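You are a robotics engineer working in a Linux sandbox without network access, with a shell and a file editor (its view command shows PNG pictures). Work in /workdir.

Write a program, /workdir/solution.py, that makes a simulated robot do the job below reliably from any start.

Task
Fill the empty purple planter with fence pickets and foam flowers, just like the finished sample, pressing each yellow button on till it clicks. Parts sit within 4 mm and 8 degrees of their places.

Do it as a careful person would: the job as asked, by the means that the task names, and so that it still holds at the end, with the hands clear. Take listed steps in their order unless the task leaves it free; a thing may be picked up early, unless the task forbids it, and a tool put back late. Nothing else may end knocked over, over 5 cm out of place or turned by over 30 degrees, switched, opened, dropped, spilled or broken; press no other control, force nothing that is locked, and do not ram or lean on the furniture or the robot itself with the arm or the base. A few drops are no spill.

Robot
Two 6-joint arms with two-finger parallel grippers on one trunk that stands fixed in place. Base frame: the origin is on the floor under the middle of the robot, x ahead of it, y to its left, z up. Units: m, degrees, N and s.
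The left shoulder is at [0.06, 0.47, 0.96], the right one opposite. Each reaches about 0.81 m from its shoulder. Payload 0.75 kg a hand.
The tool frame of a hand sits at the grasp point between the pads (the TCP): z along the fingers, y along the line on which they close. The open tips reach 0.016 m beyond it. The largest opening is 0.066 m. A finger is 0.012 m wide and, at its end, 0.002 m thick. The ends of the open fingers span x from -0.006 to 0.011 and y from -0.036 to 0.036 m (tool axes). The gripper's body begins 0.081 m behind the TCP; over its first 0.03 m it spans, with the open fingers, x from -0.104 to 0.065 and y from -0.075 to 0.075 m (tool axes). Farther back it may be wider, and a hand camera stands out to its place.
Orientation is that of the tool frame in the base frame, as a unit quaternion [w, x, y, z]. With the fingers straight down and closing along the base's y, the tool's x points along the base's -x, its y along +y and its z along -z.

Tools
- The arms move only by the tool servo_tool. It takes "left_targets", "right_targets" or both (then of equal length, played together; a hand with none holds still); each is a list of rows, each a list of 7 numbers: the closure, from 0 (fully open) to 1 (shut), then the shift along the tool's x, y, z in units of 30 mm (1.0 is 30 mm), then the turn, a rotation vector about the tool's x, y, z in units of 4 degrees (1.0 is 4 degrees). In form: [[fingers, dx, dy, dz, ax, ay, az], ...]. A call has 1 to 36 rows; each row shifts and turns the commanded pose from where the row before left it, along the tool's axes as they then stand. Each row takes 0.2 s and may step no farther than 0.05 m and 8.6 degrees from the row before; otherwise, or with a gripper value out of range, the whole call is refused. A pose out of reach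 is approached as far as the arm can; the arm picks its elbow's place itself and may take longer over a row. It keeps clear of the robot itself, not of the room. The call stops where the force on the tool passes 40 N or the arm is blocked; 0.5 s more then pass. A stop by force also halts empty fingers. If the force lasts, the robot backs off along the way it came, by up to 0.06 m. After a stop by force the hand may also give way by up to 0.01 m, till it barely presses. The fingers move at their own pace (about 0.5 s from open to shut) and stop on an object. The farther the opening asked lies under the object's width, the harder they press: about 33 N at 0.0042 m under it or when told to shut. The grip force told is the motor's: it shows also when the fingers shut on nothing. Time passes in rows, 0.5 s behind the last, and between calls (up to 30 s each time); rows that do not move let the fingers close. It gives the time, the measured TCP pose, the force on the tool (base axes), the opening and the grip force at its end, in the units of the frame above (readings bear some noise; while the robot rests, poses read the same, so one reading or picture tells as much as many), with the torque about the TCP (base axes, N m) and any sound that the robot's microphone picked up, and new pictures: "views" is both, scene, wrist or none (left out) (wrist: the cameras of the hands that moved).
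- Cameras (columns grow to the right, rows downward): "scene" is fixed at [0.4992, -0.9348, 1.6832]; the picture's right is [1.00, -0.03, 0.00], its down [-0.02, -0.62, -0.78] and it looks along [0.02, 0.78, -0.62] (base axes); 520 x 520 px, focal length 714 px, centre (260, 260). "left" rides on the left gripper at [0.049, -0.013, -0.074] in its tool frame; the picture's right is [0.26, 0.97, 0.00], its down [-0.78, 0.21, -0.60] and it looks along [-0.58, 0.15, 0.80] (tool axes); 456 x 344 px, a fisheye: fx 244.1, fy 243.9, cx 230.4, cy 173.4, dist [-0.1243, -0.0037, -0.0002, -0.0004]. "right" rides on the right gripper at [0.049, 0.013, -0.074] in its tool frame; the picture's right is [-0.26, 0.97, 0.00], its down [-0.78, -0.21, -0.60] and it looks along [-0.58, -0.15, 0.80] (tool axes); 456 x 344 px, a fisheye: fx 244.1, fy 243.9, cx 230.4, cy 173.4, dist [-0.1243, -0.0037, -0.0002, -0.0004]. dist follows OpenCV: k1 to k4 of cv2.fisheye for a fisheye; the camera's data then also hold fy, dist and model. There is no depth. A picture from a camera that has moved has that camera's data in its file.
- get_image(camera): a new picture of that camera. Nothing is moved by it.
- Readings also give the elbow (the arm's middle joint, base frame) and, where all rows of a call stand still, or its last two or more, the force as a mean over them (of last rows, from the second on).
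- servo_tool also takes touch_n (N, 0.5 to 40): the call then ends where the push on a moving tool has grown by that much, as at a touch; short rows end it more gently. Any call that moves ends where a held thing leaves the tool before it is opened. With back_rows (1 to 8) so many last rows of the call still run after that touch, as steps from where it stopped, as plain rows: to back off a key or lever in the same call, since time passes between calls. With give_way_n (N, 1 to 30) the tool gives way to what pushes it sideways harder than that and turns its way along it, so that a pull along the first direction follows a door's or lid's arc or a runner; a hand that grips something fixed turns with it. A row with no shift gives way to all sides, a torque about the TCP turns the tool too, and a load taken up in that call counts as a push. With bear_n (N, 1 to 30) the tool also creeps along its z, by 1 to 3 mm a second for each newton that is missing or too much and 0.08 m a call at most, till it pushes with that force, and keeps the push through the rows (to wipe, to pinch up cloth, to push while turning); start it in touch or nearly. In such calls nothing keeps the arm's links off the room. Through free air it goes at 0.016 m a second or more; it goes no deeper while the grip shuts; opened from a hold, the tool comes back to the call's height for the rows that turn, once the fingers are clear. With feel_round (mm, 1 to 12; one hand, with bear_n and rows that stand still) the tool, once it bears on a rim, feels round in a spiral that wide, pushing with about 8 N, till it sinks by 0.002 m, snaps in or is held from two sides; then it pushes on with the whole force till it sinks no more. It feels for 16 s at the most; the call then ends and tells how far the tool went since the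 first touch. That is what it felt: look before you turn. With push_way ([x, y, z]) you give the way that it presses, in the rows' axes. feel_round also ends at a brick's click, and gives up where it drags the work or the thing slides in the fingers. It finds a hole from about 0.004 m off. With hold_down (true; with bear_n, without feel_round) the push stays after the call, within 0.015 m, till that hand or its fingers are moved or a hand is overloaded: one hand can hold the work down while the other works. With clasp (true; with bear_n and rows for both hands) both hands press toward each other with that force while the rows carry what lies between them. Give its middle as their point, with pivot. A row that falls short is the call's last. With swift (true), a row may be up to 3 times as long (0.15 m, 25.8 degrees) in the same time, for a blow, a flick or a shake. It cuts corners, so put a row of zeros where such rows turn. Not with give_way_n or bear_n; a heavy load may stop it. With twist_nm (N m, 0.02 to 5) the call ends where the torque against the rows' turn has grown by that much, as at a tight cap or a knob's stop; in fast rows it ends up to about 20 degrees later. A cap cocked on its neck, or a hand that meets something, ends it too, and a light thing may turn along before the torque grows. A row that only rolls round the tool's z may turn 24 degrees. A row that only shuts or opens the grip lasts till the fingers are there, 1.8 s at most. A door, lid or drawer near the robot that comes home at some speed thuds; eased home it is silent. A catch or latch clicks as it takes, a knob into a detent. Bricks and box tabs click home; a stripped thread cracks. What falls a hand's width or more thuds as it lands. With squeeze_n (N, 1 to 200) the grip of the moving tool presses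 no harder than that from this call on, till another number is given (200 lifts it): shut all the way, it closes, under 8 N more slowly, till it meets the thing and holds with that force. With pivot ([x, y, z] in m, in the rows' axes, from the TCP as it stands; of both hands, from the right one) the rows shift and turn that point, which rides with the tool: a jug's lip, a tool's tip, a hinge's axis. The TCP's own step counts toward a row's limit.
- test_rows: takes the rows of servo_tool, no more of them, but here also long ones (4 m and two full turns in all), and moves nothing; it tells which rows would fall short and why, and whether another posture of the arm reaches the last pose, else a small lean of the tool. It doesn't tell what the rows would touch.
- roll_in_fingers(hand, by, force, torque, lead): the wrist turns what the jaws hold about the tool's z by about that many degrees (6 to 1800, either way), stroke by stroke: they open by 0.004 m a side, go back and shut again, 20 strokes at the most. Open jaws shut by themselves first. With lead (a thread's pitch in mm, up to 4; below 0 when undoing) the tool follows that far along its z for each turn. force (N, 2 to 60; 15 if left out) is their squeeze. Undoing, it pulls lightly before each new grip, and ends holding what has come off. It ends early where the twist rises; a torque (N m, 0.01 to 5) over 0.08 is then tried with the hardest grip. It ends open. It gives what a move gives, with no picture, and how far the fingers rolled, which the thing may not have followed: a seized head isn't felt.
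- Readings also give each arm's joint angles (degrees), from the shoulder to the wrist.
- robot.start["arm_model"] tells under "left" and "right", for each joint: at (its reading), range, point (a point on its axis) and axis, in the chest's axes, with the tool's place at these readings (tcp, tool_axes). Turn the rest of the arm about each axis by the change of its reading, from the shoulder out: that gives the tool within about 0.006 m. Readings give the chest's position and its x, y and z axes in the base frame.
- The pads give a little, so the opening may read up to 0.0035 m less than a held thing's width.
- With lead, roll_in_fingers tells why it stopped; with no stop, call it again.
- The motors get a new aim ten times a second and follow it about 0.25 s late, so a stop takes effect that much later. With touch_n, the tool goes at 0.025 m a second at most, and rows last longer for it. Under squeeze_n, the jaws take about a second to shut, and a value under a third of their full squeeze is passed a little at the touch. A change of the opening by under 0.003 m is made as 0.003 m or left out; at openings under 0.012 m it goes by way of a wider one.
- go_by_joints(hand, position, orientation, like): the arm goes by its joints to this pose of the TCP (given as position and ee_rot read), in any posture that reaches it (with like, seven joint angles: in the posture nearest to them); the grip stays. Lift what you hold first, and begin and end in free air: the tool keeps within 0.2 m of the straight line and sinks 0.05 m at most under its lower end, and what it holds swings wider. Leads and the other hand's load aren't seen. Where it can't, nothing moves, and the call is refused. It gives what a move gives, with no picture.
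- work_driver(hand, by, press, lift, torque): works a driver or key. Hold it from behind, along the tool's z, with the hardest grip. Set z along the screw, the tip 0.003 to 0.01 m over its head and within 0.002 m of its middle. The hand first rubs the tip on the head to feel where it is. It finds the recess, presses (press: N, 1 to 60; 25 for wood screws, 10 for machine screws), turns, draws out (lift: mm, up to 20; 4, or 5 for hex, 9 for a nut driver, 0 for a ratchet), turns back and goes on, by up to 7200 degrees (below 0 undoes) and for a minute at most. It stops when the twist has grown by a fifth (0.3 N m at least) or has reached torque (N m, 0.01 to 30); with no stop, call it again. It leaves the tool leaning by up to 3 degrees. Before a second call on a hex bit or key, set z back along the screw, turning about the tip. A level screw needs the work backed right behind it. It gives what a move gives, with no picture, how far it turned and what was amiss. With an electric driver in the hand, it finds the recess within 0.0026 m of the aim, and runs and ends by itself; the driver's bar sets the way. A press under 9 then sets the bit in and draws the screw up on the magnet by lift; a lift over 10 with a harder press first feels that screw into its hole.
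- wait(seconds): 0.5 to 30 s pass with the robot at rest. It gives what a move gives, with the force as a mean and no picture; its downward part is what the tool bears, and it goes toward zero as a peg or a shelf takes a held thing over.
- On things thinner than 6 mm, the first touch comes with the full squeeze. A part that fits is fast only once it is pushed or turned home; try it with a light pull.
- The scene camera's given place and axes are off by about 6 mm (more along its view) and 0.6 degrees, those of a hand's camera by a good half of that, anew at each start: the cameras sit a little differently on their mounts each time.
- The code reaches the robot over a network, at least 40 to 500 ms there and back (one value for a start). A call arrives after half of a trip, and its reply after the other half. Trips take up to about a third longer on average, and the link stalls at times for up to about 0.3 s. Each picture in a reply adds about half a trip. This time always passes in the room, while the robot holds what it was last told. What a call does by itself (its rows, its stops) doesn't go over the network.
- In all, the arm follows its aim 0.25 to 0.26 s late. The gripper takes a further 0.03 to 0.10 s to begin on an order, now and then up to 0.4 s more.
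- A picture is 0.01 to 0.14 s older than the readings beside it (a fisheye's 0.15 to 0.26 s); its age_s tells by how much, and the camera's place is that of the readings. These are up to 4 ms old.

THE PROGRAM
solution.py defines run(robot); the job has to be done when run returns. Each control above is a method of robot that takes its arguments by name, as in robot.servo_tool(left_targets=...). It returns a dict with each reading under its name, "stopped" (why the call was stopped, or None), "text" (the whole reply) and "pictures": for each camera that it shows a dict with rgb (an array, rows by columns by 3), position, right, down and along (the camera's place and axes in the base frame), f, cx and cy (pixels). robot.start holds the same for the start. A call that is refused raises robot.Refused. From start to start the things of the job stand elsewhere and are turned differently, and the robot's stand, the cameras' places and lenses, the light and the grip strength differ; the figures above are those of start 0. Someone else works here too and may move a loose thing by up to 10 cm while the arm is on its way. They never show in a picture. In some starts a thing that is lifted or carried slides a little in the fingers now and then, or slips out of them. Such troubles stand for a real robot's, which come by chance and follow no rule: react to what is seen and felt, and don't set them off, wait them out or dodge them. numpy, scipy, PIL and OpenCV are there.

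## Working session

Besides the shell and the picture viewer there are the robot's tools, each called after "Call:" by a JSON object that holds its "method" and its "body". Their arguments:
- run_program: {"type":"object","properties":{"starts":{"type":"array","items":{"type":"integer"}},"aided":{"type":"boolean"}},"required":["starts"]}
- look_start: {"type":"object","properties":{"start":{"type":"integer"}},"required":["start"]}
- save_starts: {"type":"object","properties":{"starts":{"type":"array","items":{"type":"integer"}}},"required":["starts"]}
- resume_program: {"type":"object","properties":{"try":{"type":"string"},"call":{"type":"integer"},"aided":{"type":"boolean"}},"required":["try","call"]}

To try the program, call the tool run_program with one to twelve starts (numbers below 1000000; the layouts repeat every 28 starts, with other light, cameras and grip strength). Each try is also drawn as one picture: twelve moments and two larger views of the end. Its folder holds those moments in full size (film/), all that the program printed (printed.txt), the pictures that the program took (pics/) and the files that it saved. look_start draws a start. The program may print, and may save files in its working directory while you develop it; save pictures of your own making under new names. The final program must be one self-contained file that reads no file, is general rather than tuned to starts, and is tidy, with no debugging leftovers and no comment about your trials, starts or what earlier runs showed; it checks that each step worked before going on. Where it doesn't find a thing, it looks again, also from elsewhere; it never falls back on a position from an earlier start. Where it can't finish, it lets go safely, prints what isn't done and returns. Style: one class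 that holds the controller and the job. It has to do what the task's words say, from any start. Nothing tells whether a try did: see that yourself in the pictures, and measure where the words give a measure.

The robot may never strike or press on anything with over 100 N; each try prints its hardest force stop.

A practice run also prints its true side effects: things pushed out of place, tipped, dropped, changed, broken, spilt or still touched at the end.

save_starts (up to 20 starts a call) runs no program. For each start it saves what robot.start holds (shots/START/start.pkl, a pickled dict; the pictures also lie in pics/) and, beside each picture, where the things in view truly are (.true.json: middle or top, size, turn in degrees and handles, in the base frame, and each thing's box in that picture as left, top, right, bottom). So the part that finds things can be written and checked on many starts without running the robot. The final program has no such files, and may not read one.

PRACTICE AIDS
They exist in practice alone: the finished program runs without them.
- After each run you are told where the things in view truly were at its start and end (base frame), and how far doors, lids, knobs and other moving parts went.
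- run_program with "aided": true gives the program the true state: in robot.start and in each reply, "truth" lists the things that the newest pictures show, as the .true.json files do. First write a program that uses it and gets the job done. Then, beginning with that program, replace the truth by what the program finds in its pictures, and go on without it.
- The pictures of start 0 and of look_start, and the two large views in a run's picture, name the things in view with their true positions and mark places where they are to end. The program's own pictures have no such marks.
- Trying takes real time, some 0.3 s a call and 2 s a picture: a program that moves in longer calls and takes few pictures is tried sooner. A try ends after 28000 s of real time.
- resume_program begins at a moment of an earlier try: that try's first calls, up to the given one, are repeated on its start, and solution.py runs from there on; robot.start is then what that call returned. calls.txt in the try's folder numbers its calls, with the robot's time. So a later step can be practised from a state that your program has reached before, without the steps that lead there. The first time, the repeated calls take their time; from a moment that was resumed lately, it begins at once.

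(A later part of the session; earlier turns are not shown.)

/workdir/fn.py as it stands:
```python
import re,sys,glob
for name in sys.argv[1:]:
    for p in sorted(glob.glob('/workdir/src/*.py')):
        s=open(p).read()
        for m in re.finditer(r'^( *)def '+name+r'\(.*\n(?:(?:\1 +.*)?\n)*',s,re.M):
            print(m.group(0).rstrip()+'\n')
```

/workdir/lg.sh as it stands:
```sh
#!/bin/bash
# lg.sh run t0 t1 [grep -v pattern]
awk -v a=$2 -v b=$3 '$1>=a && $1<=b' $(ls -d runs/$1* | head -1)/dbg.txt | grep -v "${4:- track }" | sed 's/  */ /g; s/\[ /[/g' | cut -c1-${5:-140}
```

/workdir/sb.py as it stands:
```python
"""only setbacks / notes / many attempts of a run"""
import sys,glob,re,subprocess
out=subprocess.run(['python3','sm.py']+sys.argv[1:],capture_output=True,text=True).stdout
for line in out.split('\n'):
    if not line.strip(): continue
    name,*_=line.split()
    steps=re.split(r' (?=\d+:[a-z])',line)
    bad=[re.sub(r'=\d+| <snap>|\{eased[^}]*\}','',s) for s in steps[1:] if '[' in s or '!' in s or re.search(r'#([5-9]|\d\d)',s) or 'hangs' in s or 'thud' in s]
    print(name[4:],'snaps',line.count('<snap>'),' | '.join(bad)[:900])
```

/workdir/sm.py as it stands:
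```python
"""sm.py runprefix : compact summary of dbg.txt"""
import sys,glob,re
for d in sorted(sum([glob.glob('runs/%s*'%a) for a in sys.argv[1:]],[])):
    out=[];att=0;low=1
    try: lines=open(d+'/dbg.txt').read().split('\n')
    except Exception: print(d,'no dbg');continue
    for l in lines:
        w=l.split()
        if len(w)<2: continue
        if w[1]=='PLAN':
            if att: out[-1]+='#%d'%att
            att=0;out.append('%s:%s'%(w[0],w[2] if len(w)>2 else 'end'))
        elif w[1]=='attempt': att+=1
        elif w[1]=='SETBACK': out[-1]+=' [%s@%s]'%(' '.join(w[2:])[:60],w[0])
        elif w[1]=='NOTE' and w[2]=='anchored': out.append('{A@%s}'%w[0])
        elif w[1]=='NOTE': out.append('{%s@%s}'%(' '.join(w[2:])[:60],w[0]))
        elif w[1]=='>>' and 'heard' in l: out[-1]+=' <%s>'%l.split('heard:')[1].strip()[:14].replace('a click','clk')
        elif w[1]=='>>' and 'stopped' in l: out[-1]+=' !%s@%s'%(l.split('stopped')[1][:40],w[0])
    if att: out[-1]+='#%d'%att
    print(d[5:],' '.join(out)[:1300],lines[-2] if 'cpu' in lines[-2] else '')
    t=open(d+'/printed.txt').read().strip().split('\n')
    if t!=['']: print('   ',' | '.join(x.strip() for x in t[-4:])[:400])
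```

```bash
cd /workdir; python3 sb.py 051 | tail -60; grep -E "HOOK|straighten|cage|REVIEW . blossom" runs/051_start324/dbg.txt | head -80
```

```text
start324 snaps 3 897:tst+0:R25/4#7 | 1250:end {straighten 0 [-0. 0. 0.] left 1 1.0 0.15@1258} {straighten 55 [-0. 0. 0.] right 5 1.0 3.5@1280} {straighten 0 [-1.58 3.27 -0. ] left 1 1.0 0.25@1326} {straighten 0 [-0. 0. 0.] left 1 -1.0 0.24@1354} {straighten -55 [-0. 0. 0.] left 0 -0.99 0.54@1373} {straighten -55 [-3.91 2.15 -0. ] left 0 -0.99 0.4@1400} {straighten 0 [-0. -0. 0.] left 1 -1.0 0.11@1435} {straighten 0 [ 0. -0. 0.] left 2 -1.0 1.77@1462} {straighten 55 [ 0. -0. 0.] right 6 -0.78 21.34@1486} {straighten 0 [ 1.73 -3.05 0. ] left 1 -1.0 0.43@1535} {straighten 55 [ 2.3 -3.42 -0. ] right 3 -0.99 1.07@1559} {straighten 0 [-0. 0. 0.] left 1 -1.0 0.17@1604} {straighten -55 [-0. 0. 0.] left 0 1.0 0.13@1623} {straighten -55 [-4. 2.3 -0. ] left 0 -1.0 0.28@1665} {straighten 0 [-3.05 2.77 -0. ] left 2 -0.99 0.95@1686} {straighten 0 [0. 0. 0.] left 1 0.99 0.58@1716} 
start325 snaps 2 182:bbu+55:L31/17 {rack not tracked@294} {rack not tracked@297} {rack not tracked@304} {rack not tracked@307} {rack not tracked@312} {rack not tracked@315} [the red blossom is not where it should be@329] {set free [359.4 -43.84 785.29] 35.0 4.0@329} <thud, thud sto>#3 | 477:rbl+55:R42/42>T [the red blossom is not where it should be@490] | 580:rbl+55:L25/42 [the red blossom is not where it should be@598] | 687:rbl+55:L36/42 [the red blossom is not where it should be@703] | 826:rbl+55:R31/42>T [the red blossom is not where it should be@855] | 932:rbl+55:L0/42 [the red blossom is not where it should be@1024]#1 | 1522:bbu+0:R42/17 ! in row 5 (right hand): the held thing l@1548 [the button is not where it should be@1548] {attitude 16 [0.65 0.55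 0.93]@1591} {tip up 90.0 right 6 8 26.0@1591} {set free [ 370.16 -165. 779.47] 34.0 20.0@1612} {attitude 0 [0.97 0.82 0.97]@1667} | 1776:end {reconsid
ack: snaps 0 
start326 snaps 3 823:end {straighten 0 [ 0. -0. 0.] left 0 1.0 0.12@832} {straighten 55 [-0. 0. 0.] left 1 -0.99 4.82@848} {straighten 0 [ 3.75 -0.11 0. ] left 0 1.0 0.13@870} {straighten 0 [-0. -0. 0.] left 0 -0.99 5.13@894} {straighten -55 [-0. -0. 0.] left 2 1.0 3.12@910} {straighten -55 [-1.83 -2.5 0. ] left 1 -0.99 3.12@940} {straighten 0 [-3.05 -3.17 -0. ] left 0 -1.0 0.27@957} {straighten 0 [0. 0. 0.] left 0 1.0 0.0@978} {straighten 0 [3.6 3.16 0. ] left 0 0.99 0.6@1004} {straighten 0 [0. 0. 0.] left 0 1.0 0.06@1025} {straighten 55 [0. 0. 0.] left 2 0.99 3.14@1042} {straighten 0 [ 0. 5.51 -0. ] left 0 1.0 0.14@1066} {straighten 55 [ 2.1 1.9 -0. ] left 2 1.0 2.14@1083} {straighten 0 [ 0. -0. 0.] left 0 -1.0 1.5@1106} {straighten -55 [ 0. -0. 0.] left 2 0.99 3.38@1126} {straighten -55 [ 1.68 -2. 0. ] left 1 0.99 0.85@1154} {straighten 0 [-1.25 -2.93 -0. ] left 0 -1.0 0.38@1176} {straighten 0 [ 0. -0
start328 snaps 3 397:rbl+55:L0/42 [the red blossom is not where it should be@410] | 753:spi-67:R48/20#7 | 1379:end {straighten 0 [-0. 0. 0.] left 2 -0.99 2.57@1388} {straighten 55 [-0. -0. 0.] left 4 0.24 49.45@1414} {straighten 0 [0. 0. 0.] left 2 1.0 0.38@1445} {straighten -55 [0. 0. 0.] left 2 0.69 20.17@1486} {straighten -55 [-2.51 -1.52 -0. ] left 2 -1.0 1.67@1513} {straighten 0 [4.15 2.11 0. ] left 1 1.0 0.35@1540} {straighten 0 [-0. -0. 0.] left 1 -1.0 0.23@1566} {straighten 0 [-2.15 -3.03 0. ] left 1 -1.0 0.18@1598} {straighten 0 [0. 0. 0.] left 1 1.0 0.42@1631} {straighten 55 [ 0. -0. 0.] left 0 -1.0 4.77@1654} {straighten 0 [3.2 2.25 0. ] left 1 0.99 0.71@1694} {straighten 0 [-0. -0. 0.] left 1 -1.0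 0.67@1722} {straighten -55 [0. 0. 0.] right 5 -1.0 2.24@1742} {straighten 0 [-2.82 -3.77 -0. ] left 1 -1.0 0.27@1789} {straighten 0 [0. 0. 0.] left 1 1.0 0.12@1816} {straighten 0 [3.65 4.36 0. ] lef
ack: snaps 0 
1258 HOOK done
1258 HOOK push 0 [-0.86 -0.51  0.  ]
1258 NOTE straighten 0 [-0.  0.  0.] left 1 1.0 0.15
1273   cage [ 0.57  0.49 -0.16]
1280 HOOK push 55 [-0.89 -0.45  0.  ]
1280 NOTE straighten 55 [-0.  0.  0.] right 5 1.0 3.5
1302   cage [ 0.25 -0.17 -0.19]
1309 HOOK review
1326 NOTE straighten 0 [-1.58  3.27 -0.  ] left 1 1.0 0.25
1338   cage [ 0.09 -0.09 -0.84]
1354 HOOK end
1354 HOOK push 0 [ 0.07 -1.    0.  ]
1354 NOTE straighten 0 [-0.  0.  0.] left 1 -1.0 0.24
1366   cage [0.14 0.34 0.24]
1373 HOOK push -55 [-0.39 -0.92  0.  ]
1373 NOTE straighten -55 [-0.  0.  0.] left 0 -0.99 0.54
1384   cage [ 0.29  0.15 -0.27]
1390 HOOK review
1400 NOTE straighten -55 [-3.91  2.15 -0.  ] left 0 -0.99 0.4
1418   cage [-0.05 -0.27 -0.53]
1435 HOOK end
1435 HOOK push 0 [1.   0.01 0.  ]
1435 NOTE straighten 0 [-0. -0.  0.] left 1 -1.0 0.11
1448   cage [ 0.32  0.4  -0.43]
1455 HOOK review
1462 HOOK end
1462 HOOK push 0 [0.82 0.57 0.  ]
1462 NOTE straighten 0 [ 0. -0.  0.] left 2 -1.0 1.77
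1479   cage [0.1  0.04 0.02]
1486 HOOK push 55 [0.11 0.99 0.  ]
1486 NOTE straighten 55 [ 0. -0.  0.] right 6 -0.78 21.34
1512   cage [ 0.04 -0.26 -0.03]
1519 HOOK review
1535 NOTE straighten 0 [ 1.73 -3.05  0.  ] left 1 -1.0 0.43
1552   cage [-0.29 -0.02 -0.63]
1559 NOTE straighten 55 [ 2.3  -3.42 -0.  ] right 3 -0.99 1.07
1581   cage [ 0.31 -0.15  0.05]
1604 HOOK end
1604 HOOK push 0 [-0.51 -0.86  0.  ]
1604 NOTE straighten 0 [-0.  0.  0.] left 1 -1.0 0.17
1616   cage [ 0.02 -0.28 -0.42]
1623 HOOK push -55 [-0.73 -0.68  0.  ]
1623 NOTE straighten -55 [-0.  0.  0.] left 0 1.0 0.13
1650   cage [0.09 0.42 0.04]
1657 HOOK review
1665 NOTE straighten -55 [-4.   2.3 -0. ] left 0 -1.0 0.28
1680   cage [ 0.46  0.21 -0.03]
1686 NOTE straighten 0 [-3.05  2.77 -0.  ] left 2 -0.99 0.95
1699   cage [0.23 0.02 0.  ]
1716 HOOK end
1716 HOOK push 0 [-0.13  0.99  0.  ]
1716 NOTE straighten 0 [0. 0. 0.] left 1 0.99 0.58
1728   cage [ 0.28 -0.13 -0.09]
1735 HOOK review
1744 HOOK end
```

```bash
cd /workdir; wc -l src/*.py; cat lean_hook.txt
```

```text
   744 src/00_head.py
   269 src/10_class.py
   215 src/20_motion.py
   282 src/30_see.py
   192 src/40_plan.py
   600 src/50_skills.py
   105 src/99_run.py
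  2407 total


def run(robot):
    job = PlanterJob(robot)
    rng = np.random.default_rng(int(abs(robot.start["left_position"][0]) * 1e4))
    try:
        job.work()
        job.say("HOOK done")
        for k in range(6):
            buttons = [g for g in job.goals if g.kind == "button" and g.part]
            for g in buttons:
                g.nudges = 0
            for goal in ([g for g in buttons if g.x == 0] + [g for g in buttons if g.x == (55, -55, 0)[k % 3] != 0]):
                a = rng.uniform(0, 2 * np.pi)
                d = np.array([np.cos(a), np.sin(a), 0])
                keep, job.lean_of = goal.pose, (lambda g: 1e-3 * job.spot_pose(goal)[:3, :3] @ d)
                goal.pose = shifted(keep, 7 * d)
                job.say("HOOK push", goal.x, d)
                try:
                    job.straighten(goal)
                finally:
                    goal.pose, goal.nudges = keep, 0
                    del job.lean_of
            job.say("HOOK review")
            for _ in range(8):
                if job.review():
                    break
            job.say("HOOK end")
    except Exception as trouble:
        traceback.print_exc()
    job.finish()
    pickle.dump(job.log, open("log.pkl", "wb"))
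    pickle.dump(dict(robot.start), open("start.pkl", "wb"))
```

```bash
cd /workdir; python3 dv.py 051; for x in 0 55 -55; do python3 dv2.py 051_start324 $x 30 | tail -32 | cut -c1-150; done | head -90
```

```text
051_start324 heads [1.2 1.  0.4] tilt [0, 0, 0] picket 3.0 | true [ 0.1 -1. ] seen [-0.9 -0.3]
4 tries; pct 50/90/100
[[1.1 0.7 1.5 2.1]
 [1.3 1.2 2.5 2.8]
 [1.3 1.3 2.6 3. ]]
over 4: [0 0 0 0] over 3: [0 0 0 0]
051_start324
617 t987 r op3 ste [-4.  2.] z879 tilt3
620 t991 r op3 ste [-4.  3.] z861 tilt3
631 t1003 r op3 ste [-4.  3.] z856 tilt4
634 t1006 r op3 ste [-3.  2.] z875 tilt4
637 t1010 r op3 ste [-5.  3.] z861 tilt5
646 t1020 r op3 ste [-4.  3.] z856 tilt5
649 t1023 r op3 ste [-3.  2.] z875 tilt4
654 t1029 r op3 ste [-7.  4.] z868 tilt4
670 t1046 r op3 ste [-4.  3.] z856 tilt3
675 t1058 r op3 ste [ 1. -2.] z875 tilt0
677 t1060 r op3 ste [-1.  1.] z862 tilt0
688 t1072 r op3 ste [-1. -0.] z847 tilt1
696 t1083 r op17 ste [ 1. -1.] z832 tilt0
726 t1130 SNAP
766 t1194 l op55 ste [ 1. -1.] z832 tilt0 blo [ 0. -0.] z881 tilt0
795 t1241 SNAP
797 t1243 l op15 ste [2. 0.] z832 tilt2 blo [3. 1.] z881 tilt2 but [4. 1.] z891 tilt2
802 t1250 l op30 ste [ 0. -0.] z832 tilt0 blo [ 0. -0.] z881 tilt0 but [ 0. -0.] z891 tilt0
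815 t1276 l op20 ste [-1. -2.] z832 tilt2 blo [-3. -2.] z881 tilt2 but [-3. -3.] z891 tilt2
844 t1341 l op20 ste [1. 0.] z832 tilt0 blo [ 0. -0.] z881 tilt0 but [1. 0.] z891 tilt0
860 t1368 l op21 ste [ 0. -3.] z832 tilt3 blo [ 0. -5.] z881 tilt3 but [ 1. -6.] z891 tilt3
865 t1378 l op38 ste [1. 0.] z832 tilt0 blo [1. 0.] z881 tilt0 but [1. 0.] z891 tilt0
905 t1450 l op20 ste [3. 0.] z832 tilt3 blo [5. 0.] z881 tilt3 but [ 6. -1.] z891 tilt3
909 t1457 l op38 ste [ 0. -0.] z832 tilt0 blo [ 0. -0.] z881 tilt0 but [ 0. -0.] z891 tilt0
923 t1482 l op20 ste [3. 0.] z832 tilt3 blo [5. 1.] z881 tilt3 but [6. 1.] z891 tilt3
960 t1555 l op21 ste [ 0. -0.] z832 tilt0 blo [-1. -0.] z881 tilt0 but [ 0. -0.] z891 tilt0
991 t1619 l op20 ste [-1. -3.] z832 tilt3 blo [-2. -4.] z881 tilt3 but [-2. -5.] z891 tilt3
1038 t1702 l op20 ste [ 0. -0.] z832 tilt0 blo [ 0. -0.] z881 tilt0 but [ 0. -0.] z891 tilt0
1054 t1731 l op21 ste [-0.  2.] z832 tilt3 blo [-1.  5.] z881 tilt3 but [-1.  6.] z891 tilt3
1058 t1739 l op38 ste [ 0. -1.] z832 tilt0 blo [ 0. -1.] z881 tilt0 but [ 0. -1.] z891 tilt0
051_start324
412 t691 r op3 ste [1. 1.] z854 tilt1
414 t693 r op3 ste [ 0. -1.] z854 tilt2
417 t697 r op3 ste [0. 1.] z837 tilt1
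428 t708 r op3 ste [ 1. -0.] z824 tilt1
436 t719 r op17 ste [ 0. -0.] z808 tilt0
458 t763 l op36 ste [ 0. -0.] z808 tilt0 blo [1. 2.] z863 tilt1
462 t767 l op36 ste [ 0. -0.] z808 tilt0 blo [1. 2.] z854 tilt1
474 t782 l op55 ste [ 0. -0.] z808 tilt0 blo [0. 1.] z834 tilt0
544 t888 SNAP
726 t1130 SNAP
728 t1132 r op15 ste [0. 1.] z808 tilt1 blo [0. 2.] z834 tilt1 but [0. 2.] z844 tilt1
733 t1138 r op30 ste [0. 1.] z809 tilt0 blo [0. 1.] z834 tilt0 but [0. 1.] z844 tilt0
795 t1241 SNAP
829 t1304 r op20 ste [-1. -0.] z809 tilt4 blo [-2. -0.] z834 tilt4 but [-3. -1.] z844 tilt4
834 t1321 l op38 ste [0. 1.] z808 tilt0 blo [1. 1.] z834 tilt0 but [0. 1.] z844 tilt0
941 t1515 r op20 ste [2. 1.] z809 tilt5 blo [4. 3.] z834 tilt5 but [4. 3.] z844 tilt5
946 t1531 l op38 ste [2. 1.] z809 tilt4 blo [4. 3.] z834 tilt4 but [4. 3.] z844 tilt4
975 t1584 r op20 ste [ 0. -0.] z809 tilt1 blo [1. 1.] z834 tilt1 but [ 1. -0.] z844 tilt1
991 t1619 l op20 ste [-1. -0.] z808 tilt0 blo [ 0. -0.] z834 tilt0 but [ 0. -0.] z844 tilt0
051_start324
45 t126 r op7 ste [1. 0.] z865 tilt2
47 t128 r op7 ste [1. 0.] z863 tilt2
52 t134 r op7 ste [ 1. -1.] z848 tilt1
63 t145 r op7 ste [ 2. -1.] z836 tilt2
73 t160 r op24 ste [-0.  0.] z819 tilt0
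494 t815 l op36 ste [-0.  0.] z819 tilt0 blo [ 1. -3.] z881 tilt1
498 t819 l op36 ste [-0.  0.] z819 tilt0 blo [1. 1.] z878 tilt1
509 t832 l op55 ste [-0. -1.] z819 tilt0 blo [-0. -1.] z856 tilt0
544 t888 SNAP
546 t889 l op15 ste [1. 0.] z820 tilt1 blo [ 2. -1.] z856 tilt1 but [2. 0.] z866 tilt1
552 t897 l op30 ste [-0. -1.] z819 tilt0 blo [-0. -2.] z856 tilt0 but [-0. -1.] z866 tilt0
726 t1130 SNAP
795 t1241 SNAP
871 t1386 l op20 ste [-1. -3.] z820 tilt3 blo [-2. -6.] z856 tilt3 but [-2. -5.] z866 tilt3
890 t1420 l op20 ste [-0. -1.] z819 tilt0 blo [-0. -1.] z856 tilt0 but [-0. -1.] z866 tilt0
1007 t1652 l op21 ste [-1. -3.] z820 tilt4 blo [-2. -6.] z856 tilt4 but [-2. -5.] z866 tilt4
1024 t1682 l op20 ste [-0. -2.] z820 tilt1 blo [ 0. -3.] z856 tilt1 but [ 0. -3.] z866 tilt1
1054 t1731 l op21 ste [1. 0.] z819 tilt0 blo [ 1. -1.] z856 tilt0 but [ 1. -1.] z866 tilt0
```

```bash
cd /workdir; cat dv2.py; python3 fn.py straighten lean_of review finish work
```

```text
"""dv2.py run x : history of the flower at x"""
import sys,glob,pickle,re,numpy as np
np.set_printoptions(precision=1,suppress=True,linewidth=200)
run=glob.glob('/workdir/runs/%s*'%sys.argv[1])[0];X=float(sys.argv[2])
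L=pickle.load(open(run+'/log.pkl','rb'));pl=None;prev=None;lines=[]
for n,o in enumerate(L):
    if 'view_pose' not in o:
        if 'snap' in o['text']: lines.append('%d t%.0f SNAP'%(n,o['t']))
        continue
    for t in o.get('truth',[]):
        if t['name']=='doll planter': pl=t
    if pl is None: continue
    a=np.radians(pl['yaw']);R=np.array([[np.cos(a),-np.sin(a)],[np.sin(a),np.cos(a)]]);c=np.array(pl['centre'][:2])*1e3
    s={}
    for t in o['truth']:
        if any(w in t['name'] for w in('stem','blossom','button')):
            l=(np.array(t['centre'][:2])*1e3-c)@R-(X,-12)
            if np.linalg.norm(l)<9 and t['centre'][2]<0.9: s[t['name'].split()[-1]]=(l.round(),int(t['centre'][2]*1e3),t['tilt'])
    k=s.get('blossom') or s.get('stem')
    if k and (prev is None or k[2]!=prev[2] or np.linalg.norm(k[0]-prev[0])>1.5 or abs(k[1]-prev[1])>1):
        lines.append('%d t%.0f %s op%.0f '%(n,o['t'],o['camera'][0],o.get(o['camera']+'_opening',0)*1e3)+' '.join('%s %s z%d tilt%d'%(a[:3],*b) for a,b in s.items()));prev=k
print(run.split('/')[-1]);print('\n'.join(lines[-int((sys.argv+[7])[3]):]))
    def straighten(self, goal):
        """Stands a leaning flower up: the fingers close loosely around its button, at the place where that belongs."""
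        blossom, lean = goal.below.part, self.lean_of(goal.below)
        grasps = [Record(**{**vars(option), "opening": 38}) for option in grasps_of("button")]
        tools = spins_of("button")[None] @ np.array([option.pose for option in grasps])[:, None]
        along = (self.spot_pose(goal) @ tools)[..., :3, 1] @ unit(lean)
        costs = self.grasp_costs("button", goal, grasps) + 30 * (1 - along ** 2)
        side, option, turn = np.unravel_index(np.argmin(costs), costs.shape)
        hand, pad = HANDS[side], grasps[option].pad
        self.say("NOTE straighten", goal.x, lean, hand, option, along[option, turn], costs.min())  #DBG
        goal.nudges += 1
        if not np.isfinite(costs.min()):
            return

        def over(height):
            pose = shifted(self.spot_pose(goal) @ tools[option, turn], height * UP)
            return within_reach(hand, pose, apply(pose, pad))

        self.grip(hand, grasps[option].opening)
        self.sight_rack(hand, goal, lambda: over(22))
        self.settle(hand, pad, apply(over(20), pad), 1.2, 3)
        self.require(self.glide(hand, over(5), step=8, still=1))
        self.observe(hand, goal)
        if self.settle(hand, pad, apply(over(2), pad), 0.9, 8, slack=1) < 3:
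            self.say("  cage", apply(self.tool(hand), pad) - apply(over(2), pad))  #DBG
            self.grip(hand, grasps[option].width + 3, squeeze_n=6)
            self.picture(hand)  #DBG HOOK
            self.grip(hand, grasps[option].opening)
            self.set_pose(blossom, shifted(self.pose_of(blossom), -lean), blossom.carrier)
        self.rise_from(hand, goal.part)

    def lean_of(self, goal):
        """How far to the side of its place the part in a goal is."""
        return (self.pose_of(goal.part) - self.spot_pose(goal))[:3, 3] * (1, 1, 0)

    def review(self):
        """Looks the planter over; whether all that was put into it is still there and stands upright."""
        planter = self.racks["planter"]
        middle = self.pose_of(planter)[:3, 3]
        hand = HANDS[int(middle[1] < 0)]
        views = [self.look_at(hand, middle, turn, planter) for turn in (30, -30)]
        for goal in self.goals:
            if goal.part and (goal.kind in PICKETS or goal.kind in BLOSSOMS):
                if not any([self.locate(view, goal.part) for view in views]) and not self.is_there(hand, goal.part):
                    if goal.kind in PICKETS:
                        self.lose(goal.part)
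                        return False
                    print("The %s can't be seen in its place." % goal.kind)
                self.say("REVIEW", goal.kind, goal.x, apply(invert(self.spot_pose(goal)) @ self.pose_of(goal.part), PARTS[goal.kind][0] / 2 * UP) - PARTS[goal.kind][0] / 2 * UP)  #DBG
        leaning = [goal for goal in self.goals if goal.kind == "button" and goal.part and goal.nudges < 5
                   and np.linalg.norm(self.lean_of(goal.below)) > 2.6]
        for goal in leaning:
            self.straighten(goal)
        return not leaning

    def finish(self):
        """Lets go of whatever is still held, takes the hands clear and tells what isn't done."""
        for hand in sorted(HANDS, key=lambda hand: self.arms[hand].parked):
            steps = [partial(self.set_free, hand)] if self.arms[hand].held else []
            for step in steps + [partial(self.travel, hand, PARKING[hand])]:
                try:
                    step()
                except (Setback, self.robot.Refused) as trouble:
                    print("The %s hand may not be clear: %s." % (hand, trouble.args[0]))
        if not self.goals:
            print("Not done: nothing was put into the planter.")
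        for goal in self.goals:
            if goal.part is None:
                print("Not done: the %s at %+d mm along the planter." % (goal.kind, goal.x))
            elif goal.kind in BLOSSOMS and np.linalg.norm(self.lean_of(goal)) > 4:
                print("Not done: the flower with the %s leans." % goal.kind)

    def work(self):
        """Surveys the table, then plans and makes one move at a time till the planter is full."""
        self.survey()
        setbacks = 0
        for _ in range(70):
            try:
                for hand in HANDS:
                    if self.arms[hand].held:
                        self.stow(hand)
                for part in self.spare_parts():
                    while part.pose is None and part.searches < 4:
                        self.search(part)
                fallen = [part for part in self.spare_parts() if part.kind == "button" and part.pose is not None
                          and part.carrier is None and is_propped(part.kind, part.pose) and part.tips < 8]
                if fallen:
                    self.tip_up(fallen[0])
                    continue
                moves = self.plan()
                self.say("PLAN", *["%s%s%+d:%s%d/%d%s=%.0f" % (m.part.kind[0], m.part.kind.split()[-1][:2], m.goal.x, m.hand[0].upper(), np.arccos(-m.grasp.pose[2, 2]) / DEG + .5, m.grasp.width, "" if m.spot is m.goal else ">" + (m.spot.carrier.name[0] + "%+d" % m.spot.x if m.spot.carrier else "T"), m.cost) for m in moves])  #DBG
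                if moves:
                    self.carry_out(moves[0])
                elif not self.reconsider() and self.review():
                    return
            except Exception as trouble:
                traceback.print_exc()  #DBG
                print("Setback: %s." % trouble)
                setbacks += 1
                if setbacks == 8:
                    return
```

```bash
cd /workdir; python3 dv2.py 051_start325 55 40 | cut -c1-170; ./lg.sh 051_start325 150 335 | cut -c1-200 | head -120
```

```text
051_start325
48 t116 l op3 ste [-1.  2.] z853 tilt2
50 t118 l op3 ste [1. 1.] z851 tilt2
52 t120 l op3 ste [-2. -1.] z837 tilt3
63 t128 l op3 ste [-0. -2.] z822 tilt2
70 t137 l op17 ste [ 0. -1.] z808 tilt0
91 t170 l op36 ste [ 0. -1.] z808 tilt0 blo [-2. -1.] z859 tilt2
93 t172 l op36 ste [ 0. -1.] z808 tilt0 blo [-2. -2.] z854 tilt2
104 t182 l op54 ste [1. 0.] z808 tilt0 blo [ 0. -1.] z834 tilt0
154 t242 l op14 ste [-1. -1.] z809 tilt3 blo [-3. -3.] z834 tilt3 but [-5. -2.] z861 tilt7
163 t252 l op14 ste [-1. -0.] z809 tilt2 blo [-1. -2.] z834 tilt2 but [-6. -6.] z857 tilt6
175 t263 l op14 ste [1. 0.] z808 tilt0 blo [ 0. -1.] z834 tilt0 but [-5. -7.] z865 tilt6
204 t290 l op14 ste [-2. -1.] z822 tilt3 blo [-4. -2.] z848 tilt3 but [-3. -1.] z861 tilt8
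573 t999 l op36 blo [0. 3.] z860 tilt2
575 t1000 l op36 blo [ 0. -1.] z854 tilt1
587 t1012 l op55 blo [1. 1.] z800 tilt0
1123 t1719 SNAP
1168 t1769 SNAP
150 locate 75 red blossom *0.92/124/0.0 0.92/124/0.0 [-0.64 0.32 0.54 -0.19 0.26 0.2 ]
154 locate 79 red blossom *0.89/142/0.0 0.89/142/0.0 [0.18 0.1 0.09 -0.1 -0.01 -0.13]
157 at grasp 0.75
160 opening 35.9
161 locate 85 red blossom held 0.50/120/0.0 *0.83/121/0.0 0.83/121/0.0 [-2.59 1.05 1.17 -0.3 0.25 4.06]
161 spin 2 1.53
165 locate 87 red blossom held *0.72/119/0.0 0.73/119/0.0 0.66/122/0.0 [-0.07 0.06 -0.04 0.02 0.02 0. ]
165 spin 2 1.54
167 locate 89 red blossom held 0.10/122/0.0 0.72/123/0.0 *0.67/125/0.0 [-2.93 1.52 0.64 -1.87 -1.41 4.04]
167 locate 89 short stem 1.00/11/0.0 *1.00/13/0.0 [0.05 -0. -0.02 0.02 -0.21 -0.01]
170 locate 91 red blossom held *0.77/125/0.0 0.76/125/0.0 0.76/125/0.0 [-0.01 0. -0.02 0.16 0.17 -0.03]
172 locate 93 red blossom held *0.74/125/0.0 0.74/124/0.0 0.74/124/0.0 [-0.01 0. -0. 0.09 0.1 -0.03]
172 attempt 0 0.63
173 probe [1.25 -0.6 4.64] off 0.51 step 2.0 force 0.5 [-2.2 2.2 3.3]
174 probe [-1.28 0.37 0.11] off 1.33 step 2.0 force 0.0 [9.4 -7.6 4. ]
174 probe [-1.23 1.67 -5.19] off 0.96 step 2.0 force 0.0 [8.4 -7.6 4.3]
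174 contact [-1.24 1.67 -5.19]
175 probe [-0.91 -0.02 -7.76] off 1.22 step 3.0 force 0.5 [-20. 15.5 -0.5]
176 probe [0.24 -0.26 -10.47] off 2.74 step 3.0 force 0.3 [-19.8 15.5 -1. ]
177 probe [1.56 -0.34 -11.85] off 4.18 step 3.0 force 1.7 [-8.5 5.8 1.1]
178 probe [-0.21 0.8 -15.74] off 3.14 step 3.3 force 0.0 [15.9 -11.8 4.4]
182 locate 104 red blossom *0.91/113/0.0 0.91/113/0.0 [-0.21 0.09 -0.38 -1.3 -2.36 0.92]
182 PLAN bbu+55:L31/17=12 mst-55:R36/4=13 tst+0:R42/8=15 pbl-55:L25/42=12 tpi+22:R42/20=15 spi-67:R25/20=16 tpi-22:R31/20=15 spi+67:R56/20=2
193 locate 107 button *1.00/17/0.0 1.00/17/0.0 [0.99 0.21 -0.17 -0.01 0. -0. ]
197 locate 109 button *0.93/41/0.0 0.93/41/0.0 [-1.85 1.79 1.75 -0.13 -0.01 0. ]
201 locate 113 button *0.76/46/0.5 0.76/46/0.5 [-0.6 0.84 -0.21 -0.09 -0.02 -0. ]
208 at grasp 2.41
209 opening 14.5
211 locate 124 button held 0.40/35/0.0 0.55/33/1.0 *0.69/32/1.0 [0.56 -1.31 1.72 -0. 0. 0. ]
211 spin 16 1.05
216 locate 126 button held *0.75/32/1.0 0.78/32/1.0 0.78/32/1.0 [-0. -0. -0.1 0. -0. 0. ]
216 spin 16 1.05
218 locate 128 button held *0.66/32/1.0 0.75/32/1.0 0.75/32/1.0 [-0. -0. 0.01 0. -0. -0. ]
218 locate 128 red blossom *0.97/95/0.0 0.97/95/0.0 [0.52 -0.1 -0.36 1.11 2.07 -0.34]
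218 pin 0.54 24 [-0.88 0.2 -0.04] [0.63 -0.11 -0.75]
222 locate 130 button held *0.72/32/1.0 0.72/32/1.0 0.75/32/1.0 [0. -0. 0.08 -0. 0. 0. ]
224 locate 133 button held *0.78/32/0.8 0.84/32/0.6 0.84/32/0.6 [0. -0. 0.04 0. -0. -0. ]
224 attempt 0 0.23
225 probe [1.47 -0.4 5.75] off 0.79 step 2.0 force 1.9 [8.2 -10. 0.7]
226 probe [0.68 0.06 4.84] off 0.78 step 2.0 force 3.1 [10.3 -8.7 -1.8]
227 probe [-1.65 -0.91 2.36] off 2.06 step 2.0 force 0.0 [7.1 -8.1 2.6]
228 probe [0.71 0.78 2.36] off 1.19 step 0.0 force 0.0 [2.2 -3.8 2.1]
228 probe [-0.4 -1.26 2.42] off 1.17 step 0.0 force 0.0 [1.5 -0.4 3.9]
229 probe [1.13 -0.12 2.51] off 0.80 step 0.0 force 0.0 [-2.3 0.2 2.7]
230 probe [0.63 0.07 1.89] off 0.50 step 0.0 force 0.0 [-10.8 9.8 -0.9]
231 probe [0.03 -0.56 2.18] off 0.37 step 0.0 force 0.0 [-5.6 7. 0.3]
232 probe [0.01 -0.7 0.35] off 0.64 step 2.0 force 0.2 [-8. 8.2 1.7]
233 probe [-0.14 -0.77 -1.25] off 0.96 step 2.0 force 0.4 [6.1 -5.8 3.5]
233 probe [0.38 -0.09 -1.74] off 0.73 step 2.0 force 2.0 [-7.4 7.5 3.4]
234 probe [-0.14 0.26 -4.3 ] off 0.68 step 3.3 force 0.8 [4.3 -4.8 6. ]
234 contact [-0.14 0.26 -4.26]
235 probe [0.48 -0.33 -4.68] off 1.59 step 2.0 force 1.7 [1.8 -0.6 7.6]
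236 probe [0.86 -0.89 -5.73] off 2.48 step 3.3 force 4.1 [4.4 -4.4 7.7]
237 probe [0.96 -0.11 -7.6 ] off 2.51 step 3.3 force 1.5 [7.3 -8.2 11.3]
238 probe [1.07 -0.1 -7.62] off 2.60 step 3.0 force 4.7 [-2.9 4.7 9.6]
238 probe [1.58 -0.28 -7.73] off 3.16 step 3.3 force 8.1 [10.1 -9.5 15.5]
239 probe [0.64 -0.34 -7.68] off 2.41 step 3.3 force 11.6 [10. -8.7 17. ]
240 probe [1.14 -1.08 -7.87] off 3.30 step 3.3 force 14.9 [9.2 -8.4 20.6]
242 locate 154 button held *0.75/32/1.0 0.84/32/1.0 0.84/32/1.0 [-0. -0. -0.01 0. -0. 0. ]
245 locate 156 button held 0.75/32/1.0 *0.88/32/1.0 0.84/32/1.0 [-0.02 -0.18 -0.06 -0. -0. 0. ]
245 locate 156 red blossom 0.65/101/0.0 *0.93/96/0.0 [2.78 -1.54 0.09 1.62 2.73 -1.33]
245 pin 0.83 24 [-0.83 -0.09 -0.03] [4.05 -1.98 -0.67]
249 locate 158 button held *0.78/32/1.0 0.76/33/1.0 0.76/33/1.0 [0. 0. 0.06 -0. 0. 0. ]
252 locate 163 button held *0.84/32/1.0 0.85/33/1.0 0.82/33/1.0 [0. -0. 0.02 -0. 0. 0. ]
252 attempt 1 0.66
254 probe [1.24 -3.09 6.85] off 2.08 step 2.0 force 1.3 [5.3 -4.5 4.4]
254 probe [-1.02 0.83 2.64] off 1.83 step 2.0 force 0.0 [6.5 -8.1 -0.9]
255 probe [-0.12 0.35 3.01] off 0.96 step 0.0 force 0.0 [-0.6 1.1 4.7]
256 probe [0.45 -0.78 1.56] off 0.57 step 0.0 force 0.0 [-0.7 0.8 4.7]
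257 probe [-0.28 -0.67 2. ] off 0.68 step 0.0 force 0.0 [-11.1 13.3 0.9]
258 probe [0.52 -0.48 2.1 ] off 0.26 step 0.0 force 0.0 [-2.5 0.1 3.2]
259 probe [0.62 -0.48 1.5 ] off 0.46 step 2.0 force 1.5 [-9. 10.2 3.6]
259 probe [0.47 -0.2 1.42] off 0.26 step 0.0 force 1.5 [-5.8 6.3 -0.1]
260 probe [0.24 0.06 1.33] off 0.26 step 2.0 force 3.5 [8.3 -9.8 -0.7]
261 probe [1.51 -0.91 1.09] off 1.51 step 2.0 force 5.3 [9.1 -8.4 5.4]
261 contact [1.51 -0.91 1.1 ]
263 locate 175 button held *0.91/32/1.0 0.88/33/1.0 0.88/33/1.0 [-0. -0. -0.04 -0. -0. 0. ]
266 locate 177 button held *0.88/32/1.0 0.79/33/1.0 0.79/33/1.0 [-0. -0. -0.02 -0. -0. 0. ]
266 locate 177 red blossom *0.95/100/0.0 0.95/100/0.0 [-2.45 1.68 -0.13 -1.49 -2.54 0.01]
266 pin 0.76 25 [-1.42 0.22 -0.06] [-1.99 2. -0.7 ]
269 locate 179 button held *0.81/32/1.0 0.79/33/1.0 0.81/32/1.0 [0. 0. 0.02 -0. 0. -0. ]
271 locate 182 button held *0.88/32/1.0 0.88/33/1.0 0.88/33/1.0 [-0. -0. -0.04 -0. -0. 0. ]
271 attempt 2 0.53
272 probe [1.5 -1.18 4.29] off 1.01 step 2.0 force 2.1 [5. -6.5 2.8]
273 probe [1.02 -0.63 2.89] off 0.62 step 2.0 force 0.6 [5.5 -6. 2.7]
274 probe [-0.12 0.59 2.05] off 0.98 step 0.0 force 0.6 [-4.9 6.5 -2.5]
275 probe [-0.13 -1.7 2.67] off 1.38 step 0.0 force 0.6 [1.6 -1.9 3.3]
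276 probe [0.81 0.19 2.19] off 0.72 step 0.0 force 0.6 [-8.9 7.8 -1.1]
277 probe [-0.12 -1.34 2.54] off 1.07 step 0.0 force 0.6 [-0.6 2.5 0.7]
278 probe [1.13 0.08 2.47] off 0.89 step 0.0 force 0.6 [-0.8 0.3 -0.4]
278 probe [0.71 -0.36 2.47] off 0.35 step 0.0 force 0.6 [4. -1. 0.5]
279 probe [-2.06 1.42 -0.57] off 2.32 step 2.0 force 0.0 [9.1 -8.6 -0.9]
280 probe [-0.68 -0.71 -2.46] off 1.14 step 2.0 force 0.1 [-6.9 7.2 4. ]
281 probe [1. -0.07 -3.86] off 1.72 step 2.0 force 0.7 [-8.7 7.8 4.2]
282 probe [0.42 0.89 -4.27] off 1.10 step 2.0 force 2.4 [-6.3 6.6 -0.7]
282 contact [-0.77 1.06 -4.31]
282 probe [0.19 -0.6 -3.35] off 1.31 step 2.0 force 3.1 [0.4 1. 4.5]
283 probe [0.62 -0.06 -4.71] off 1.55 step 3.3 force 2.0 [-10.1 9.4 5.2]
284 probe [1.2 -0.77 -6.22] off 2.75 step 3.3 force 1.9 [4.8 -6.8 8.6]
285 probe [1.54 -0.3 -7.54] off 3.08 step 3.3 force 2.1 [9.9 -10.9 10.9]
286 probe [1.29 -0.22 -7.43] off 2.81 step 3.3 force 5.7 [9.5 -8.8 14.5]
287 probe [0.85 -0.57 -7.45] off 2.66 step 3.3 force 9.2 [10.5 -8.9 17.3]
288 probe [0.32 -0.75 -7.54] off 2.47 step 3.3 force 12.6 [9.1 -8.9 18.7]
288 probe [0.09 -0.7 -7.69] off 2.33 step 3.3 force 15.9 [9.3 -10.2 23.1]
290 locate 204 button held *0.78/32/0.2 0.76/33/0.2 0.76/33/0.2 [0. -0. 0.02 -0. 0. 0. ]
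294 refind 0.72 0.63 202 [0.08 0.28 -0.25]
294 locate 206 button held *0.84/32/1.0 0.85/33/1.0 0.85/33/1.0 [-0. -0. -0.01 -0. -0. -0. ]
294 NOTE rack not tracked
294 locate 206 red blossom 0.12/98/0.0 0.05/98/0.0 [1.56 0.18 1.86 -2.35 -4.93 7.14]
297 refind 0.74 0.67 158 [0.58 0.07 -0.89]
297 locate 208 button held *0.81/32/1.0 0.82/33/1.0 0.82/33/1.0 [-0. -0. -0.04 -0. -0. 0. ]
297 NOTE rack not tracked
297 locate 208 red blossom 0.04/67/0.0 0.06/67/0.0 [-0.31 -1.97 -0.21 0.11 0.01 -0.62]
300 locate 210 button held *0.84/32/1.0 0.91/33/1.0 0.91/33/1.0 [-0. -0. 0.01 -0. -0. 0. ]
300 locate 210 red blossom 0.08/60/0.0 0.08/60/0.0 [1.13 -0.3 0.66 1.22 0.25 -2.3 ]
302 locate 212 button held *0.81/32/1.0 0.85/33/1.0 0.85/33/1.0 [-0. 0. -0.02 -0. -0. 0. ]
302 locate 212 red blossom 0.12/48/0.0 0.27/48/0.0 [1.55 1.7 1.37 1.11 1.04 -6.95]
304 refind 0.75 0.66 143 [0.53 -0.19 -0.59]
304 locate 214 button held *0.73/33/1.0 0.64/33/1.0 0.64/33/1.0 [-0. -0. 0. -0. -0. -0.]
304 NOTE rack not tracked
```

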